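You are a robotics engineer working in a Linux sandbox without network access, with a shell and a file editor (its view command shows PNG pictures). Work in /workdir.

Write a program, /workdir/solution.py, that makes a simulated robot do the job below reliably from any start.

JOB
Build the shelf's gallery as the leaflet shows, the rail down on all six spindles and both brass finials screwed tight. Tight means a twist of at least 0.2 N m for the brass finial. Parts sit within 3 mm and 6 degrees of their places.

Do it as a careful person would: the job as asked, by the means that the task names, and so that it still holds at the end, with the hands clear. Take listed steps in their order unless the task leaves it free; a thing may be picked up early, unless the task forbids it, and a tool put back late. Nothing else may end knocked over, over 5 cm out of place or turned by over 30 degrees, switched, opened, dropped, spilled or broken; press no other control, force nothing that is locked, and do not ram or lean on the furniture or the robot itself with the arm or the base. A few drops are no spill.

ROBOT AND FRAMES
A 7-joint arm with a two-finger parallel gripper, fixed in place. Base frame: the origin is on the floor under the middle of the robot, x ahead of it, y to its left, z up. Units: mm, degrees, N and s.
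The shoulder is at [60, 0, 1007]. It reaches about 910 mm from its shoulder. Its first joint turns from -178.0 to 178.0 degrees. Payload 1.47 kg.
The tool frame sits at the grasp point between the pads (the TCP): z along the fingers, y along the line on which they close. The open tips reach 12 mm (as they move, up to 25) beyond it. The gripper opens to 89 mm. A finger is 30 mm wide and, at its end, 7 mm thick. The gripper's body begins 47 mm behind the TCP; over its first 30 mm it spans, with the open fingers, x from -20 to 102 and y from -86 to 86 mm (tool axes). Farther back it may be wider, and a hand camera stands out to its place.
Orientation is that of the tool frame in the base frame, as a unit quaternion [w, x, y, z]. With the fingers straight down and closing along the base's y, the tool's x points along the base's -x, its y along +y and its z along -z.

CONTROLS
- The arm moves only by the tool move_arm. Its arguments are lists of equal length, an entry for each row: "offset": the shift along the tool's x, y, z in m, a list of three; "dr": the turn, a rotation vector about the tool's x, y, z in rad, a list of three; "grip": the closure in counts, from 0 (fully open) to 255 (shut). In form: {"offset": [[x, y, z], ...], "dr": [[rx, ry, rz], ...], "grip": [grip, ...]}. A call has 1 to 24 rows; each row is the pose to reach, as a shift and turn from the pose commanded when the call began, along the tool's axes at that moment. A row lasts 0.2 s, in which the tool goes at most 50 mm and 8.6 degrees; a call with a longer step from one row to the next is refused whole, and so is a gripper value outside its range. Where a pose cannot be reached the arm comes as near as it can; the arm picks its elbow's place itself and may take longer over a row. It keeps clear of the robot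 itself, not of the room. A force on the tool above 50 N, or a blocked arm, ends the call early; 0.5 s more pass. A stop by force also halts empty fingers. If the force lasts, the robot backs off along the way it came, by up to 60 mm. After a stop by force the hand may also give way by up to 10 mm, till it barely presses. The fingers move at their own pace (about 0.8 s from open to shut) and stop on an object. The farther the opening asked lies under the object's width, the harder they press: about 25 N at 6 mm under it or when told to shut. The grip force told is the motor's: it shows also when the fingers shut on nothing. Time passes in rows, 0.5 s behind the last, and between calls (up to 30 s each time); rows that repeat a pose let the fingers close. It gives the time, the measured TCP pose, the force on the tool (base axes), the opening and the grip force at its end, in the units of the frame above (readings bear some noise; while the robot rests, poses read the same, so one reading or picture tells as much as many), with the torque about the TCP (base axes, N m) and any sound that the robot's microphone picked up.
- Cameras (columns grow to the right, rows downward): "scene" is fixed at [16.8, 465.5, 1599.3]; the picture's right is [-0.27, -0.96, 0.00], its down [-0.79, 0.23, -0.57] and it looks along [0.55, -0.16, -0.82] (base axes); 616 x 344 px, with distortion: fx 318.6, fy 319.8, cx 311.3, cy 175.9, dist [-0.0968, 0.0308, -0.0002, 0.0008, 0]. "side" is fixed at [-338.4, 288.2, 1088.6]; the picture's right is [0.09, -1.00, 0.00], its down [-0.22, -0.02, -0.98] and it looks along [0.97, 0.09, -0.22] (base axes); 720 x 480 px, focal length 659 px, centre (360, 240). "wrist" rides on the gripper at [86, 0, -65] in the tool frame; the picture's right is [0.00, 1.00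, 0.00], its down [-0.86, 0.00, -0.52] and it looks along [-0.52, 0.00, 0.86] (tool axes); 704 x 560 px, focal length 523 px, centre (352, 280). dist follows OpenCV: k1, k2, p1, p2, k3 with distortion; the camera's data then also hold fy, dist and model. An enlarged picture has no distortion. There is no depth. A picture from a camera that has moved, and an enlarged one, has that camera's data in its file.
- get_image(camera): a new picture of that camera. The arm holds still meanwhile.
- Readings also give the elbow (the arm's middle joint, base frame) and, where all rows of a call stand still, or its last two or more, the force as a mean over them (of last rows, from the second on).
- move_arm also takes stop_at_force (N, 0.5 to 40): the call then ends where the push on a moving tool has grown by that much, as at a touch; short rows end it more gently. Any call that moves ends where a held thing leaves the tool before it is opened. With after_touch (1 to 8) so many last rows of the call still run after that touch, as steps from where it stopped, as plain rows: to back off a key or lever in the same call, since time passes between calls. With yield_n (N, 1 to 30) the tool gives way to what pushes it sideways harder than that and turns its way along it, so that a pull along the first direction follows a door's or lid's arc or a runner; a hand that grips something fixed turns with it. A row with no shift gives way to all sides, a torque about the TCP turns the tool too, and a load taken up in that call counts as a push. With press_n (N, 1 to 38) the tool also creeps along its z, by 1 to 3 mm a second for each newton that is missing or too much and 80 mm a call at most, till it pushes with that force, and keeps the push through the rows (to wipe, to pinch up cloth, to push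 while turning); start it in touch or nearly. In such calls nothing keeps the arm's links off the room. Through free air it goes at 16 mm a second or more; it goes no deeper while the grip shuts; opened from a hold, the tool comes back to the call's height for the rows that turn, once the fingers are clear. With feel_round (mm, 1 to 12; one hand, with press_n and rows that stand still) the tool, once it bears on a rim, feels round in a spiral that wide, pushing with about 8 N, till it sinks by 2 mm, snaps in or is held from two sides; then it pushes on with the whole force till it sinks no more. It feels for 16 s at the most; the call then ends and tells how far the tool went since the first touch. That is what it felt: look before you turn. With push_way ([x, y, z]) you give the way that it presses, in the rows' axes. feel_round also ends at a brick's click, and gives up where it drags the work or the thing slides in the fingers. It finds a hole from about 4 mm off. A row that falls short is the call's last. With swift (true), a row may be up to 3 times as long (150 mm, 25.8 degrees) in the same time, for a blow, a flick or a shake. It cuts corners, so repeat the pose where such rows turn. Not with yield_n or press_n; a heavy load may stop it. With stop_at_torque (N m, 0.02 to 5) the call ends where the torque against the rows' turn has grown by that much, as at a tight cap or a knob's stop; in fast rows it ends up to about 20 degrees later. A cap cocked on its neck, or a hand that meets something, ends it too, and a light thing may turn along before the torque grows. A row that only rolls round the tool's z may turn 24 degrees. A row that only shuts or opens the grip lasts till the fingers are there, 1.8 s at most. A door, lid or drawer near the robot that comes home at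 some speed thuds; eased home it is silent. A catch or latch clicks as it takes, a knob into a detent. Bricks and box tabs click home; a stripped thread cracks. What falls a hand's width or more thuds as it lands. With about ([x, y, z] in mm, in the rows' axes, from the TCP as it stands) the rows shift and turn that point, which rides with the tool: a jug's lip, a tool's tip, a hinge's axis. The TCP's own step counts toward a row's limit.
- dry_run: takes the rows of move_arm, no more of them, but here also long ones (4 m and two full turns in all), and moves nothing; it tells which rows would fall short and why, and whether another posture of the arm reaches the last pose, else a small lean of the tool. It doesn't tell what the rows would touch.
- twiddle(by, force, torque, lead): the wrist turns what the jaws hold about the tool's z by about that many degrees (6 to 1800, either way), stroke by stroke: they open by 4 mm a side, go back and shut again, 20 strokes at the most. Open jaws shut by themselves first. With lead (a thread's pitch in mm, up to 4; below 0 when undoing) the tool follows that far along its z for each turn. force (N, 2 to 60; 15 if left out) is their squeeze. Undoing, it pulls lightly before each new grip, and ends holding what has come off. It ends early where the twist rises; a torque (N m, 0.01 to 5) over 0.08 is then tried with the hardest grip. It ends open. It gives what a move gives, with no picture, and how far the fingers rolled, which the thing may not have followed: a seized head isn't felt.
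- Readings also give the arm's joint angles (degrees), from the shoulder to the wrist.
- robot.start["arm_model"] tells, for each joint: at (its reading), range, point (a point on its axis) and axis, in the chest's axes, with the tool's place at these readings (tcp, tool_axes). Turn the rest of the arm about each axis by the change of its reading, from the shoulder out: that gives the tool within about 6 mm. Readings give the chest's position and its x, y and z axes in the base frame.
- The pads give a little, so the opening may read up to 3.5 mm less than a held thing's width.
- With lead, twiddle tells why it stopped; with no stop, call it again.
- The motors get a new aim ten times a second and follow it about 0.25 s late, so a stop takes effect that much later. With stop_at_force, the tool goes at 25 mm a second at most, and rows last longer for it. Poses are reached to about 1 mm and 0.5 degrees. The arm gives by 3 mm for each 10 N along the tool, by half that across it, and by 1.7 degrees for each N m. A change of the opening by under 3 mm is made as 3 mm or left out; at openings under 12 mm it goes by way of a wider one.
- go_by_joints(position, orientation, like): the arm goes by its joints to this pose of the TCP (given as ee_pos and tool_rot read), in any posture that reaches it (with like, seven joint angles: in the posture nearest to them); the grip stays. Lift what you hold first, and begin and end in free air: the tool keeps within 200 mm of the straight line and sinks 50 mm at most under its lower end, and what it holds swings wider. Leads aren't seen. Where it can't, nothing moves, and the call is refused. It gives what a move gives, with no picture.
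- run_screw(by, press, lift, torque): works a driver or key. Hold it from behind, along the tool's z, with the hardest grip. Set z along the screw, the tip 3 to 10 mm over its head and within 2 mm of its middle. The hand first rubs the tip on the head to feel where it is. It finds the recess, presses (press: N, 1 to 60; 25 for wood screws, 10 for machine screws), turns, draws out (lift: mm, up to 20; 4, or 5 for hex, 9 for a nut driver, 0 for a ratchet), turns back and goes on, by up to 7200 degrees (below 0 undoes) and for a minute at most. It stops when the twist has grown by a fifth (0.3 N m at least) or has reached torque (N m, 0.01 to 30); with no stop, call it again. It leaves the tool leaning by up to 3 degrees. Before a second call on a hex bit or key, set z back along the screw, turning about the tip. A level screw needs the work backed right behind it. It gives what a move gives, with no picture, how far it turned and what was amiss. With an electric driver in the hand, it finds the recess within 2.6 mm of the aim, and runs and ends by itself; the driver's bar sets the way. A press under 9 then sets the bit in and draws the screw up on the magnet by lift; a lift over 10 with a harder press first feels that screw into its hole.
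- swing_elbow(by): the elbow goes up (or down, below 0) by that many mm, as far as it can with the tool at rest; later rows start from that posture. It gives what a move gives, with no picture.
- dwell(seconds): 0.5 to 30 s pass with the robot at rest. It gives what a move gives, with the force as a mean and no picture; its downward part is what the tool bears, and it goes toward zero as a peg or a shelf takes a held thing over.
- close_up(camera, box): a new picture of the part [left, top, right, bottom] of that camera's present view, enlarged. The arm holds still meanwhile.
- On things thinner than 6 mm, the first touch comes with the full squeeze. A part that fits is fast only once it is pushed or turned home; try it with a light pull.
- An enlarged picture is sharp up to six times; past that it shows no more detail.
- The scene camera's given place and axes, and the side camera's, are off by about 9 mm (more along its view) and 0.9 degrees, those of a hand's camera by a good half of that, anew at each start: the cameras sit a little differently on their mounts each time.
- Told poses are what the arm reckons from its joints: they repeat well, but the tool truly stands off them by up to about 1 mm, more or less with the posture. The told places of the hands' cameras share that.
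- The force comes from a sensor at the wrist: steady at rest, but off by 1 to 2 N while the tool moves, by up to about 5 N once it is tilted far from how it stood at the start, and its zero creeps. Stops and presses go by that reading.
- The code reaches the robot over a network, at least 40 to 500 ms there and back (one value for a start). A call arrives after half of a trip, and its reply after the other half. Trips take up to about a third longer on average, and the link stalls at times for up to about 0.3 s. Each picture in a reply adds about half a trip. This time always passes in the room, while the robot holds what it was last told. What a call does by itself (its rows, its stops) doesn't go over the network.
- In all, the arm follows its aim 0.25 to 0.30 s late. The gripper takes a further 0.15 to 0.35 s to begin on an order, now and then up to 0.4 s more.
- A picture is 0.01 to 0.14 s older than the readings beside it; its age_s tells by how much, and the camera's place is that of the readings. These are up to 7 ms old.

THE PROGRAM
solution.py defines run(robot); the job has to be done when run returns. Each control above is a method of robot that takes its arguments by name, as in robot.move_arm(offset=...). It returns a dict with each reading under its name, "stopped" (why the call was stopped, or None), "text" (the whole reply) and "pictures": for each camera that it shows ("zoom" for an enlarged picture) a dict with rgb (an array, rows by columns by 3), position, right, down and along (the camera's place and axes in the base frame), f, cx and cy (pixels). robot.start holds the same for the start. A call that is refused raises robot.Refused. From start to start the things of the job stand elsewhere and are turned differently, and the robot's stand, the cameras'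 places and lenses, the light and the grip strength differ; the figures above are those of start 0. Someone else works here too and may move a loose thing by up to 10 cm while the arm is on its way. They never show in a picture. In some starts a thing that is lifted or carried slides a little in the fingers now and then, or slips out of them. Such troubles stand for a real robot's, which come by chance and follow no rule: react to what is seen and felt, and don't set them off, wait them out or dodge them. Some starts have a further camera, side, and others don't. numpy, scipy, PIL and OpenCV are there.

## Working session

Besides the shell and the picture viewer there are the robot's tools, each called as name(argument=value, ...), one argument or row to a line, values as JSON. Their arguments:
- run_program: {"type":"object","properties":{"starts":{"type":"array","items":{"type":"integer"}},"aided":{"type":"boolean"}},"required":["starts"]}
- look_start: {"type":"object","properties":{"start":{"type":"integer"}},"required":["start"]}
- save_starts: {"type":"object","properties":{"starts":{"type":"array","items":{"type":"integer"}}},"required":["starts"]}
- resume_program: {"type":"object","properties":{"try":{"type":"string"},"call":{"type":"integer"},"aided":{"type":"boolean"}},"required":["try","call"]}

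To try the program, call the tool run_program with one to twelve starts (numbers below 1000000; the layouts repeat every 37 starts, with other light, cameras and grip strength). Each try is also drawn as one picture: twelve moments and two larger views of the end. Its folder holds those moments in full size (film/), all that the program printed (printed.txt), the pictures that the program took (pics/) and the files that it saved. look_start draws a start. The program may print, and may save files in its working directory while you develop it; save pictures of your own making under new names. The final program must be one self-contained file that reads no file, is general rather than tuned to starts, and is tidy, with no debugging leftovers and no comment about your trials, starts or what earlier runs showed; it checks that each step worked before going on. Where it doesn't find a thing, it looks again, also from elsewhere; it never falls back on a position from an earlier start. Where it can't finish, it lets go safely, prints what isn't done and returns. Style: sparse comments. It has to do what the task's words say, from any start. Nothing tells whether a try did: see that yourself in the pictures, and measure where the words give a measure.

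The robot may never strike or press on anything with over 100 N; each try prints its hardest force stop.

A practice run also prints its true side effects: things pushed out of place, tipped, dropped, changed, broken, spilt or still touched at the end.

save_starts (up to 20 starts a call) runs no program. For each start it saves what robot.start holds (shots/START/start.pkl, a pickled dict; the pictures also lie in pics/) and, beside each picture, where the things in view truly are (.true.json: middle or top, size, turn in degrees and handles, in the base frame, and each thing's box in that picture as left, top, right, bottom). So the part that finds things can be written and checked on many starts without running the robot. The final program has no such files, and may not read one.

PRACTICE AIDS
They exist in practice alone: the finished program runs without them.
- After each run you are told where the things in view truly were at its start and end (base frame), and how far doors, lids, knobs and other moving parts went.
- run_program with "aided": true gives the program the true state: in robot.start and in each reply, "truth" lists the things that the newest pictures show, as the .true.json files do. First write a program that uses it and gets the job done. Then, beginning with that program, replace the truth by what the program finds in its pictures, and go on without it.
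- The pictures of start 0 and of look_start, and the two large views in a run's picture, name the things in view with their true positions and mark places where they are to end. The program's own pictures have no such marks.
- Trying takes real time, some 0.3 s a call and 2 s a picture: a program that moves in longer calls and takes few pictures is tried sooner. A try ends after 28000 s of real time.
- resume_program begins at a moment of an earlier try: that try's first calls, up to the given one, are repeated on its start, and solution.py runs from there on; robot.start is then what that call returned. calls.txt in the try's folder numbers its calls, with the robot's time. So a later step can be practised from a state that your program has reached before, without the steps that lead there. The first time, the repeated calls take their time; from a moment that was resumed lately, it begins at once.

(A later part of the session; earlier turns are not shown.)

run_program(
  starts=[3000,3001,3002,3003,3004,3005,3006,3007,3008,3009,3010,3011],
)

```text
start 3000: the program ran to its end; ended at 1202 s after 429 calls; force stops 0; side effects: none; picture: runs/066_start3000/film.png
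truly, at the start (base frame, mm): pine shelf board middle [451.0, 250.0, 791.0], turned -44.0 degrees; white gallery spindle middle [162.0, 453.0, 787.0], turned -45.0 degrees; green gallery spindle middle [212.0, 403.0, 787.0], turned -45.0 degrees; white gallery spindle middle [205.0, 495.0, 787.0], turned -45.0 degrees; gallery post middle [188.0, 565.0, 768.0], turned 41.0 degrees; white gallery spindle middle [619.0, -39.0, 787.0], turned -37.0 degrees; green gallery spindle middle [674.0, -81.0, 787.0], turned -37.0 degrees; white gallery spindle middle [655.0, 9.0, 787.0], turned -37.0 degrees; gallery post middle [770.0, 106.0, 768.0], turned 129.0 degrees; gallery rail middle [361.0, 136.0, 763.0], turned -49.0 degrees; brass finial middle [266.0, 598.0, 752.0], turned 59.0 degrees; brass finial middle [730.0, 149.0, 752.0], turned 99.0 degrees; rail board middle [361.0, 136.0, 748.0], turned -49.0 degrees
truly, at the end (base frame, mm): pine shelf board middle [448.0, 245.0, 791.0], turned -43.0 degrees; white gallery spindle middle [330.0, 308.0, 790.0], turned -43.0 degrees; green gallery spindle middle [368.0, 273.0, 790.0], turned -88.0 degrees; white gallery spindle middle [406.0, 237.0, 790.0], turned -88.0 degrees; gallery post middle [292.0, 344.0, 790.0], turned 28.0 degrees; white gallery spindle middle [519.0, 130.0, 790.0], turned -22.0 degrees; green gallery spindle middle [481.0, 165.0, 790.0], turned -3.0 degrees; white gallery spindle middle [443.0, 201.0, 790.0], turned -7.0 degrees; gallery post middle [557.0, 94.0, 790.0], turned 160.0 degrees; gallery rail middle [425.0, 220.0, 825.0], turned -43.0 degrees; brass finial middle [292.0, 344.0, 847.0], turned -50.0 degrees; brass finial middle [557.0, 94.0, 847.0], turned -122.0 degrees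; spindle board middle [226.0, 467.0, 749.0], turned -45.0 degrees; rail board middle [361.0, 136.0, 748.0], turned -49.0 degrees; shelf leaflet middle [588.0, 533.0, 873.0], turned -60.0 degrees
looking again: the fingers did not close on it
the gallery is built

start 3001: the program ran to its end; ended at 1312 s after 503 calls; force stops 0; side effects: none; picture: runs/066_start3001/film.png
truly, at the start (base frame, mm): pine shelf board middle [549.0, 353.0, 791.0], turned -43.0 degrees; white gallery spindle middle [187.0, 532.0, 787.0], turned -51.0 degrees; green gallery spindle middle [232.0, 478.0, 787.0], turned -51.0 degrees; white gallery spindle middle [234.0, 570.0, 787.0], turned -51.0 degrees; gallery post middle [276.0, 397.0, 768.0], turned 49.0 degrees; white gallery spindle middle [691.0, -26.0, 787.0], turned -12.0 degrees; green gallery spindle middle [760.0, -40.0, 787.0], turned -12.0 degrees; white gallery spindle middle [704.0, 33.0, 787.0], turned -12.0 degrees; gallery post middle [792.0, 2.0, 777.0], turned -111.0 degrees; gallery rail middle [485.0, 257.0, 751.0], turned 132.0 degrees; brass finial middle [355.0, 660.0, 752.0], turned 22.0 degrees; brass finial middle [706.0, 127.0, 761.0], turned -120.0 degrees; spindle board middle [252.0, 540.0, 749.0], turned -51.0 degrees
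truly, at the end (base frame, mm): pine shelf board middle [544.0, 356.0, 791.0], turned -45.0 degrees; white gallery spindle middle [501.0, 349.0, 790.0], turned -98.0 degrees; green gallery spindle middle [464.0, 386.0, 790.0], turned -82.0 degrees; white gallery spindle middle [427.0, 422.0, 790.0], turned -51.0 degrees; gallery post middle [390.0, 459.0, 790.0], turned 33.0 degrees; white gallery spindle middle [538.0, 313.0, 790.0], turned 17.0 degrees; green gallery spindle middle [575.0, 276.0, 790.0], turned 17.0 degrees; white gallery spindle middle [612.0, 240.0, 790.0], turned 3.0 degrees; gallery post middle [648.0, 203.0, 790.0], turned -112.0 degrees; gallery rail middle [520.0, 331.0, 825.0], turned 135.0 degrees; brass finial middle [390.0, 459.0, 847.0], turned 115.0 degrees; brass finial middle [649.0, 203.0, 847.0], turned -69.0 degrees; spindle board middle [252.0, 539.0, 749.0], turned -50.0 degrees; rail board middle [438.0, 226.0, 748.0], turned -45.0 degrees; shelf leaflet middle [782.0, 469.0, 873.0], turned -63.0 degrees
looking again: the arm was stopped: the held thing left the tool; the commanded pose is now the measured one
the gallery is built

start 3002: the program ran to its end; ended at 1030 s after 392 calls; force stops 0; side effects: none; picture: runs/066_start3002/film.png
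truly, at the start (base frame, mm): pine shelf board middle [470.0, 345.0, 791.0], turned -46.0 degrees; white gallery spindle middle [95.0, 512.0, 787.0], turned -54.0 degrees; green gallery spindle middle [136.0, 456.0, 787.0], turned -54.0 degrees; white gallery spindle middle [143.0, 548.0, 787.0], turned -54.0 degrees; gallery post middle [227.0, 583.0, 777.0], turned -143.0 degrees; white gallery spindle middle [603.0, 82.0, 787.0], turned -50.0 degrees; green gallery spindle middle [648.0, 28.0, 787.0], turned -50.0 degrees; white gallery spindle middle [648.0, 121.0, 787.0], turned -50.0 degrees; gallery post middle [839.0, 113.0, 768.0], turned 97.0 degrees; gallery rail middle [325.0, 254.0, 761.0], turned -62.0 degrees; brass finial middle [177.0, 653.0, 754.0], turned 137.0 degrees; brass finial middle [734.0, 127.0, 761.0], turned -118.0 degrees; rail board middle [372.0, 227.0, 748.0], turned -42.0 degrees; baluster board middle [667.0, 91.0, 749.0], turned -50.0 degrees
truly, at the end (base frame, mm): pine shelf board middle [470.0, 340.0, 791.0], turned -47.0 degrees; white gallery spindle middle [427.0, 334.0, 790.0], turned -100.0 degrees; green gallery spindle middle [392.0, 372.0, 790.0], turned -87.0 degrees; white gallery spindle middle [356.0, 410.0, 790.0], turned -56.0 degrees; gallery post middle [320.0, 448.0, 790.0], turned -155.0 degrees; white gallery spindle middle [534.0, 221.0, 790.0], turned -62.0 degrees; green gallery spindle middle [499.0, 259.0, 790.0], turned -20.0 degrees; white gallery spindle middle [463.0, 297.0, 790.0], turned -22.0 degrees; gallery post middle [570.0, 183.0, 790.0], turned 140.0 degrees; gallery rail middle [445.0, 316.0, 825.0], turned -47.0 degrees; brass finial middle [320.0, 448.0, 847.0], turned -137.0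 degrees; brass finial middle [570.0, 184.0, 847.0], turned -113.0 degrees; spindle board middle [160.0, 516.0, 749.0], turned -54.0 degrees; rail board middle [372.0, 227.0, 748.0], turned -42.0 degrees; shelf leaflet middle [686.0, 442.0, 873.0], turned -40.0 degrees
the gallery is built

start 3003: the program ran to its end; ended at 1187 s after 449 calls; force stops 0; side effects: none; picture: runs/066_start3003/film.png
truly, at the start (base frame, mm): pine shelf board middle [438.0, 384.0, 791.0], turned -40.0 degrees; white gallery spindle middle [95.0, 580.0, 787.0], turned -57.0 degrees; green gallery spindle middle [132.0, 521.0, 787.0], turned -57.0 degrees; white gallery spindle middle [145.0, 612.0, 787.0], turned -57.0 degrees; gallery post middle [182.0, 531.0, 777.0], turned -64.0 degrees; white gallery spindle middle [573.0, 120.0, 787.0], turned -42.0 degrees; green gallery spindle middle [625.0, 74.0, 787.0], turned -42.0 degrees; white gallery spindle middle [613.0, 165.0, 787.0], turned -42.0 degrees; gallery post middle [653.0, 106.0, 777.0], turned 121.0 degrees; gallery rail middle [394.0, 137.0, 760.0], turned -55.0 degrees; brass finial middle [141.0, 738.0, 752.0], turned -71.0 degrees; brass finial middle [775.0, 157.0, 752.0], turned 109.0 degrees; rail board middle [314.0, 275.0, 748.0], turned -50.0 degrees; spindle board middle [160.0, 580.0, 749.0], turned -57.0 degrees
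truly, at the end (base frame, mm): pine shelf board middle [436.0, 383.0, 791.0], turned -40.0 degrees; white gallery spindle middle [394.0, 373.0, 790.0], turned -96.0 degrees; green gallery spindle middle [354.0, 407.0, 790.0], turned -83.0 degrees; white gallery spindle middle [314.0, 440.0, 790.0], turned -54.0 degrees; gallery post middle [274.0, 473.0, 790.0], turned -74.0 degrees; white gallery spindle middle [514.0, 274.0, 790.0], turned -36.0 degrees; green gallery spindle middle [474.0, 307.0, 790.0], turned -8.0 degrees; white gallery spindle middle [434.0, 340.0, 790.0], turned -21.0 degrees; gallery post middle [554.0, 241.0, 790.0], turned 133.0 degrees; gallery rail middle [414.0, 357.0, 825.0], turned -40.0 degrees; brass finial middle [274.0, 473.0, 847.0], turned 93.0 degrees; brass finial middle [554.0, 240.0, 847.0], turned -64.0 degrees; spindle board middle [159.0, 580.0, 749.0], turned -57.0 degrees; rail board middle [314.0, 275.0, 748.0], turned -50.0 degrees; shelf leaflet middle [680.0, 534.0, 873.0], turned -58.0 degrees
looking again: the finial has moved
the gallery is built

start 3004: the program ran to its end; ended at 1044 s after 378 calls; force stops 0; side effects: none; picture: runs/066_start3004/film.png
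truly, at the start (base frame, mm): pine shelf board middle [463.0, 323.0, 791.0], turned 150.0 degrees; white gallery spindle middle [127.0, 488.0, 787.0], turned -45.0 degrees; green gallery spindle middle [177.0, 438.0, 787.0], turned -45.0 degrees; white gallery spindle middle [170.0, 530.0, 787.0], turned -45.0 degrees; gallery post middle [216.0, 647.0, 768.0], turned -44.0 degrees; white gallery spindle middle [538.0, 2.0, 787.0], turned -52.0 degrees; green gallery spindle middle [582.0, -53.0, 787.0], turned -52.0 degrees; white gallery spindle middle [586.0, 39.0, 787.0], turned -52.0 degrees; gallery post middle [714.0, 25.0, 777.0], turned 21.0 degrees; gallery rail middle [262.0, 259.0, 763.0], turned 133.0 degrees; brass finial middle [163.0, 653.0, 752.0], turned -58.0 degrees; brass finial middle [656.0, -64.0, 754.0], turned -57.0 degrees; rail board middle [331.0, 204.0, 748.0], turned -43.0 degrees; spindle board middle [191.0, 502.0, 749.0], turned -45.0 degrees
truly, at the end (base frame, mm): pine shelf board middle [461.0, 322.0, 791.0], turned 150.0 degrees; white gallery spindle middle [456.0, 366.0, 790.0], turned -75.0 degrees; green gallery spindle middle [411.0, 392.0, 790.0], turned -75.0 degrees; white gallery spindle middle [366.0, 418.0, 790.0], turned -108.0 degrees; gallery post middle [321.0, 444.0, 790.0], turned -52.0 degrees; white gallery spindle middle [501.0, 339.0, 790.0], turned -13.0 degrees; green gallery spindle middle [546.0, 313.0, 790.0], turned -21.0 degrees; white gallery spindle middle [591.0, 287.0, 790.0], turned -22.0 degrees; gallery post middle [636.0, 261.0, 790.0], turned 52.0 degrees; gallery rail middle [478.0, 352.0, 825.0], turned 150.0 degrees; brass finial middle [321.0, 444.0, 847.0], turned 20.0 degrees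; brass finial middle [636.0, 261.0, 847.0], turned 25.0 degrees; spindle board middle [191.0, 502.0, 749.0], turned -45.0 degrees; shelf leaflet middle [594.0, 533.0, 873.0], turned -44.0 degrees; rail board middle [331.0, 204.0, 748.0], turned -43.0 degrees
the gallery is built

start 3005: the program ran to its end; ended at 1093 s after 398 calls; force stops 0; side effects: none; picture: runs/066_start3005/film.png
truly, at the start (base frame, mm): pine shelf board middle [519.0, 454.0, 791.0], turned -48.0 degrees; white gallery spindle middle [198.0, 629.0, 787.0], turned -45.0 degrees; green gallery spindle middle [247.0, 580.0, 787.0], turned -45.0 degrees; white gallery spindle middle [240.0, 672.0, 787.0], turned -45.0 degrees; gallery post middle [117.0, 598.0, 751.0], turned 135.0 degrees; white gallery spindle middle [630.0, 162.0, 787.0], turned -64.0 degrees; green gallery spindle middle [660.0, 99.0, 787.0], turned -64.0 degrees; white gallery spindle middle [684.0, 188.0, 787.0], turned -64.0 degrees; gallery post middle [787.0, 123.0, 777.0], turned -163.0 degrees; gallery rail middle [384.0, 319.0, 763.0], turned -49.0 degrees; brass finial middle [196.0, 709.0, 752.0], turned -134.0 degrees; brass finial middle [615.0, 246.0, 752.0], turned -105.0 degrees; rail board middle [384.0, 319.0, 748.0], turned -49.0 degrees; baluster board middle [694.0, 155.0, 749.0], turned -64.0 degrees
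truly, at the end (base frame, mm): pine shelf board middle [516.0, 453.0, 791.0], turned -47.0 degrees; white gallery spindle middle [473.0, 448.0, 790.0], turned -77.0 degrees; green gallery spindle middle [438.0, 487.0, 790.0], turned -62.0 degrees; white gallery spindle middle [403.0, 525.0, 790.0], turned -62.0 degrees; gallery post middle [367.0, 564.0, 790.0], turned -85.0 degrees; white gallery spindle middle [579.0, 334.0, 790.0], turned -66.0 degrees; green gallery spindle middle [544.0, 372.0, 790.0], turned -36.0 degrees; white gallery spindle middle [508.0, 411.0, 790.0], turned -37.0 degrees; gallery post middle [614.0, 296.0, 790.0], turned -150.0 degrees; gallery rail middle [490.0, 430.0, 825.0], turned -47.0 degrees; brass finial middle [367.0, 564.0, 847.0], turned 118.0 degrees; brass finial middle [613.0, 296.0, 847.0], turned 101.0 degrees; spindle board middle [256.0, 645.0, 749.0], turned -47.0 degrees; rail board middle [384.0, 319.0, 748.0], turned -49.0 degrees
the gallery is built

start 3006: the program ran to its end; ended at 1129 s after 384 calls; force stops 0; side effects: none; picture: runs/066_start3006/film.png
truly, at the start (base frame, mm): pine shelf board middle [456.0, 241.0, 791.0], turned -43.0 degrees; white gallery spindle middle [171.0, 519.0, 787.0], turned -68.0 degrees; green gallery spindle middle [197.0, 455.0, 787.0], turned -68.0 degrees; white gallery spindle middle [227.0, 542.0, 787.0], turned -68.0 degrees; gallery post middle [174.0, 341.0, 768.0], turned 123.0 degrees; white gallery spindle middle [613.0, -17.0, 787.0], turned -37.0 degrees; green gallery spindle middle [669.0, -60.0, 787.0], turned -37.0 degrees; white gallery spindle middle [649.0, 31.0, 787.0], turned -37.0 degrees; gallery post middle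 [747.0, 68.0, 777.0], turned 114.0 degrees; gallery rail middle [340.0, 144.0, 763.0], turned -44.0 degrees; brass finial middle [110.0, 492.0, 752.0], turned -180.0 degrees; brass finial middle [541.0, -38.0, 752.0], turned 44.0 degrees; baluster board middle [674.0, 5.0, 749.0], turned -37.0 degrees; rail board middle [340.0, 144.0, 748.0], turned -44.0 degrees
truly, at the end (base frame, mm): pine shelf board middle [455.0, 238.0, 791.0], turned -43.0 degrees; white gallery spindle middle [412.0, 231.0, 790.0], turned -108.0 degrees; green gallery spindle middle [374.0, 266.0, 790.0], turned -108.0 degrees; white gallery spindle middle [336.0, 302.0, 790.0], turned -34.0 degrees; gallery post middle [298.0, 337.0, 790.0], turned 112.0 degrees; white gallery spindle middle [526.0, 124.0, 790.0], turned -23.0 degrees; green gallery spindle middle [488.0, 159.0, 790.0], turned -22.0 degrees; white gallery spindle middle [450.0, 195.0, 790.0], turned -6.0 degrees; gallery post middle [564.0, 88.0, 790.0], turned 113.0 degrees; gallery rail middle [431.0, 213.0, 825.0], turned -43.0 degrees; brass finial middle [298.0, 338.0, 847.0], turned 72.0 degrees; brass finial middle [563.0, 88.0, 847.0], turned 114.0 degrees; spindle board middle [236.0, 507.0, 749.0], turned -68.0 degrees; rail board middle [340.0, 144.0, 748.0], turned -44.0 degrees
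the gallery is built

start 3007: the program ran to its end; ended at 1282 s after 487 calls; force stops 0; side effects: none; picture: runs/066_start3007/film.png
truly, at the start (base frame, mm): pine shelf board middle [409.0, 408.0, 791.0], turned -37.0 degrees; white gallery spindle middle [105.0, 651.0, 787.0], turned -36.0 degrees; green gallery spindle middle [162.0, 610.0, 787.0], turned -36.0 degrees; white gallery spindle middle [140.0, 699.0, 787.0], turned -36.0 degrees; gallery post middle [49.0, 583.0, 768.0], turned -144.0 degrees; white gallery spindle middle [576.0, 160.0, 787.0], turned -44.0 degrees; green gallery spindle middle [627.0, 111.0, 787.0], turned -44.0 degrees; white gallery spindle middle [618.0, 203.0, 787.0], turned -44.0 degrees; gallery post middle [590.0, 18.0, 768.0], turned -161.0 degrees; gallery rail middle [170.0, 348.0, 751.0], turned 129.0 degrees; brass finial middle [211.0, 617.0, 761.0], turned -98.0 degrees; brass finial middle [530.0, 39.0, 752.0], turned 23.0 degrees; baluster board middle [640.0, 175.0, 749.0], turned -44.0 degrees; rail board middle [300.0, 286.0, 748.0], turned -45.0 degrees
truly, at the end (base frame, mm): pine shelf board middle [407.0, 410.0, 791.0], turned -37.0 degrees; white gallery spindle middle [283.0, 461.0, 790.0], turned -43.0 degrees; green gallery spindle middle [324.0, 429.0, 790.0], turned -56.0 degrees; white gallery spindle middle [366.0, 398.0, 790.0], turned -74.0 degrees; gallery post middle [241.0, 491.0, 790.0], turned -180.0 degrees; white gallery spindle middle [490.0, 304.0, 790.0], turned -35.0 degrees; green gallery spindle middle [448.0, 335.0, 790.0], turned -21.0 degrees; white gallery spindle middle [407.0, 367.0, 790.0], turned -6.0 degrees; gallery post middle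 [531.0, 272.0, 790.0], turned -134.0 degrees; gallery rail middle [387.0, 382.0, 825.0], turned 143.0 degrees; brass finial middle [241.0, 492.0, 847.0], turned -79.0 degrees; brass finial middle [532.0, 272.0, 847.0], turned -72.0 degrees; spindle board middle [166.0, 675.0, 749.0], turned -36.0 degrees; rail board middle [300.0, 286.0, 748.0], turned -45.0 degrees; shelf leaflet middle [646.0, 545.0, 873.0], turned -60.0 degrees
looking again: the fingers did not close on it
the gallery is built

start 3008: the program ran to its end; ended at 1229 s after 464 calls; force stops 0; side effects: none; picture: runs/066_start3008/film.png
truly, at the start (base frame, mm): pine shelf board middle [477.0, 398.0, 791.0], turned 137.0 degrees; white gallery spindle middle [150.0, 637.0, 787.0], turned -51.0 degrees; green gallery spindle middle [194.0, 583.0, 787.0], turned -51.0 degrees; white gallery spindle middle [196.0, 675.0, 787.0], turned -51.0 degrees; gallery post middle [268.0, 662.0, 777.0], turned 121.0 degrees; white gallery spindle middle [653.0, 135.0, 787.0], turned -39.0 degrees; green gallery spindle middle [708.0, 91.0, 787.0], turned -39.0 degrees; white gallery spindle middle [691.0, 181.0, 787.0], turned -39.0 degrees; gallery post middle [771.0, 129.0, 777.0], turned 133.0 degrees; gallery rail middle [253.0, 365.0, 763.0], turned 130.0 degrees; brass finial middle [105.0, 546.0, 752.0], turned -150.0 degrees; brass finial middle [740.0, 306.0, 752.0], turned -60.0 degrees; rail board middle [353.0, 313.0, 748.0], turned -37.0 degrees; spindle board middle [215.0, 644.0, 749.0], turned -51.0 degrees
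truly, at the end (base frame, mm): pine shelf board middle [475.0, 397.0, 791.0], turned 137.0 degrees; white gallery spindle middle [479.0, 440.0, 790.0], turned -85.0 degrees; green gallery spindle middle [441.0, 475.0, 790.0], turned -82.0 degrees; white gallery spindle middle [403.0, 511.0, 790.0], turned -75.0 degrees; gallery post middle [365.0, 546.0, 790.0], turned 108.0 degrees; white gallery spindle middle [517.0, 405.0, 790.0], turned -4.0 degrees; green gallery spindle middle [555.0, 369.0, 790.0], turned -19.0 degrees; white gallery spindle middle [593.0, 334.0, 790.0], turned -20.0 degrees; gallery post middle [631.0, 299.0, 790.0], turned 145.0 degrees; gallery rail middle [499.0, 422.0, 825.0], turned 137.0 degrees; brass finial middle [365.0, 546.0, 847.0], turned -89.0 degrees; brass finial middle [632.0, 298.0, 847.0], turned 95.0 degrees; baluster board middle [715.0, 156.0, 749.0], turned -39.0 degrees; rail board middle [353.0, 313.0, 748.0], turned -37.0 degrees
looking again: the arm was stopped: the held thing left the tool; the commanded pose is now the measured one
the gallery is built

start 3009: the program ran to its end; ended at 1201 s after 427 calls; force stops 0; side effects: none; picture: runs/066_start3009/film.png
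truly, at the start (base frame, mm): pine shelf board middle [530.0, 322.0, 791.0], turned -46.0 degrees; white gallery spindle middle [198.0, 488.0, 787.0], turned -45.0 degrees; green gallery spindle middle [247.0, 439.0, 787.0], turned -45.0 degrees; white gallery spindle middle [240.0, 530.0, 787.0], turned -45.0 degrees; gallery post middle [217.0, 615.0, 751.0], turned -135.0 degrees; white gallery spindle middle [654.0, 31.0, 787.0], turned -43.0 degrees; green gallery spindle middle [705.0, -17.0, 787.0], turned -43.0 degrees; white gallery spindle middle [695.0, 74.0, 787.0], turned -43.0 degrees; gallery post middle [592.0, 51.0, 768.0], turned 154.0 degrees; gallery rail middle [378.0, 150.0, 751.0], turned 136.0 degrees; brass finial middle [357.0, 604.0, 752.0], turned -7.0 degrees; brass finial middle [856.0, 45.0, 752.0], turned -58.0 degrees; rail board middle [445.0, 169.0, 748.0], turned -41.0 degrees; baluster board middle [717.0, 47.0, 749.0], turned -43.0 degrees
truly, at the end (base frame, mm): pine shelf board middle [530.0, 321.0, 791.0], turned -47.0 degrees; white gallery spindle middle [487.0, 317.0, 790.0], turned -77.0 degrees; green gallery spindle middle [451.0, 354.0, 790.0], turned -62.0 degrees; white gallery spindle middle [415.0, 392.0, 790.0], turned -47.0 degrees; gallery post middle [379.0, 429.0, 790.0], turned 156.0 degrees; white gallery spindle middle [522.0, 279.0, 790.0], turned -16.0 degrees; green gallery spindle middle [557.0, 241.0, 790.0], turned -16.0 degrees; white gallery spindle middle [594.0, 203.0, 790.0], turned -31.0 degrees; gallery post middle [629.0, 165.0, 790.0], turned 172.0 degrees; gallery rail middle [505.0, 297.0, 825.0], turned 133.0 degrees; brass finial middle [379.0, 430.0, 847.0], turned -166.0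 degrees; brass finial middle [629.0, 165.0, 847.0], turned -94.0 degrees; rail board middle [445.0, 169.0, 748.0], turned -41.0 degrees; shelf leaflet middle [774.0, 439.0, 873.0], turned -41.0 degrees; baluster board middle [717.0, 47.0, 749.0], turned -43.0 degrees
the gallery is built

start 3010: the program ran to its end; ended at 1032 s after 392 calls; force stops 0; side effects: none; picture: runs/066_start3010/film.png
truly, at the start (base frame, mm): pine shelf board middle [414.0, 420.0, 791.0], turned -46.0 degrees; white gallery spindle middle [76.0, 595.0, 787.0], turned -48.0 degrees; green gallery spindle middle [123.0, 543.0, 787.0], turned -48.0 degrees; white gallery spindle middle [121.0, 635.0, 787.0], turned -48.0 degrees; gallery post middle [240.0, 701.0, 768.0], turned -79.0 degrees; white gallery spindle middle [662.0, 219.0, 787.0], turned -35.0 degrees; green gallery spindle middle [720.0, 179.0, 787.0], turned -35.0 degrees; white gallery spindle middle [696.0, 268.0, 787.0], turned -35.0 degrees; gallery post middle [542.0, 175.0, 768.0], turned -91.0 degrees; gallery rail middle [320.0, 314.0, 763.0], turned -45.0 degrees; brass finial middle [278.0, 754.0, 752.0], turned -37.0 degrees; brass finial middle [679.0, 83.0, 752.0], turned 0.0 degrees; rail board middle [320.0, 314.0, 748.0], turned -45.0 degrees; baluster board middle [722.0, 244.0, 749.0], turned -35.0 degrees; shelf leaflet middle [674.0, 626.0, 873.0], turned -43.0 degrees
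truly, at the end (base frame, mm): pine shelf board middle [412.0, 418.0, 791.0], turned -46.0 degrees; white gallery spindle middle [369.0, 413.0, 790.0], turned -79.0 degrees; green gallery spindle middle [333.0, 450.0, 790.0], turned -78.0 degrees; white gallery spindle middle [297.0, 488.0, 790.0], turned -64.0 degrees; gallery post middle [262.0, 525.0, 790.0], turned -99.0 degrees; white gallery spindle middle [477.0, 300.0, 790.0], turned -35.0 degrees; green gallery spindle middle [441.0, 338.0, 790.0], turned -6.0 degrees; white gallery spindle middle [405.0, 375.0, 790.0], turned -22.0 degrees; gallery post middle [513.0, 262.0, 790.0], turned -85.0 degrees; gallery rail middle [388.0, 394.0, 825.0], turned -46.0 degrees; brass finial middle [261.0, 525.0, 847.0], turned -13.0 degrees; brass finial middle [513.0, 262.0, 847.0], turned 84.0 degrees; spindle board middle [141.0, 606.0, 749.0], turned -48.0 degrees; rail board middle [320.0, 314.0, 748.0], turned -45.0 degrees
the gallery is built

start 3011: the program ran to its end; ended at 1020 s after 400 calls; force stops 0; side effects: none; picture: runs/066_start3011/film.png
truly, at the start (base frame, mm): pine shelf board middle [562.0, 361.0, 791.0], turned -42.0 degrees; white gallery spindle middle [184.0, 553.0, 787.0], turned -68.0 degrees; green gallery spindle middle [211.0, 488.0, 787.0], turned -68.0 degrees; white gallery spindle middle [240.0, 576.0, 787.0], turned -68.0 degrees; gallery post middle [208.0, 523.0, 777.0], turned -152.0 degrees; white gallery spindle middle [648.0, -7.0, 787.0], turned -42.0 degrees; green gallery spindle middle [699.0, -54.0, 787.0], turned -42.0 degrees; white gallery spindle middle [688.0, 38.0, 787.0], turned -42.0 degrees; gallery post middle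 [830.0, 161.0, 768.0], turned -178.0 degrees; gallery rail middle [440.0, 239.0, 761.0], turned 120.0 degrees; brass finial middle [321.0, 669.0, 752.0], turned 29.0 degrees; brass finial middle [809.0, 14.0, 761.0], turned -178.0 degrees; spindle board middle [248.0, 542.0, 749.0], turned -68.0 degrees; rail board middle [478.0, 223.0, 748.0], turned -44.0 degrees
truly, at the end (base frame, mm): pine shelf board middle [561.0, 359.0, 791.0], turned -43.0 degrees; white gallery spindle middle [519.0, 351.0, 790.0], turned -108.0 degrees; green gallery spindle middle [481.0, 387.0, 790.0], turned -92.0 degrees; white gallery spindle middle [443.0, 422.0, 790.0], turned -124.0 degrees; gallery post middle [406.0, 458.0, 790.0], turned 180.0 degrees; white gallery spindle middle [633.0, 244.0, 790.0], turned -26.0 degrees; green gallery spindle middle [595.0, 280.0, 790.0], turned -12.0 degrees; white gallery spindle middle [557.0, 315.0, 790.0], turned -11.0 degrees; gallery post middle [671.0, 209.0, 790.0], turned -163.0 degrees; gallery rail middle [539.0, 333.0, 825.0], turned 137.0 degrees; brass finial middle [405.0, 458.0, 847.0], turned -85.0 degrees; brass finial middle [670.0, 208.0, 847.0], turned -102.0 degrees; rail board middle [478.0, 223.0, 748.0], turned -44.0 degrees; shelf leaflet middle [655.0, 625.0, 873.0], turned -37.0 degrees; spindle board middle [248.0, 541.0, 749.0], turned -68.0 degrees
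looking again: the arm was stopped: the held thing left the tool; the commanded pose is now the measured one
the gallery is built
```

```bash
cd /workdir && cmp solution.py exp/final_v3.py && python3 - <<'E'
import cv2,numpy as np
ims=[]
for s in range(3000,3012):
    im=cv2.imread(f'runs/066_start{s}/film.png')
    c=im[620:980,0:640].copy()
    cv2.putText(c,str(s),(8,28),0,1,(0,255,255),2)
    ims.append(c)
cv2.imwrite('v/a.png',np.vstack([np.hstack(ims[i:i+3]) for i in range(0,12,3)]))
E
for s in 3000 3001 3003 3007 3008 3011; do echo == $s; cat runs/066_start$s/printed.txt; done; grep -c twiddle runs/066_start30*/calls.txt
```

```text
== 3000
looking again: the fingers did not close on it
the gallery is built
== 3001
looking again: the arm was stopped: the held thing left the tool; the commanded pose is now the measured one
the gallery is built
== 3003
looking again: the finial has moved
the gallery is built
== 3007
looking again: the fingers did not close on it
the gallery is built
== 3008
looking again: the arm was stopped: the held thing left the tool; the commanded pose is now the measured one
the gallery is built
== 3011
looking again: the arm was stopped: the held thing left the tool; the commanded pose is now the measured one
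the gallery is built
runs/066_start3000/calls.txt:6
runs/066_start3001/calls.txt:6
runs/066_start3002/calls.txt:6
runs/066_start3003/calls.txt:6
runs/066_start3004/calls.txt:6
runs/066_start3005/calls.txt:6
runs/066_start3006/calls.txt:7
runs/066_start3007/calls.txt:6
runs/066_start3008/calls.txt:6
runs/066_start3009/calls.txt:6
runs/066_start3010/calls.txt:7
runs/066_start3011/calls.txt:6
```

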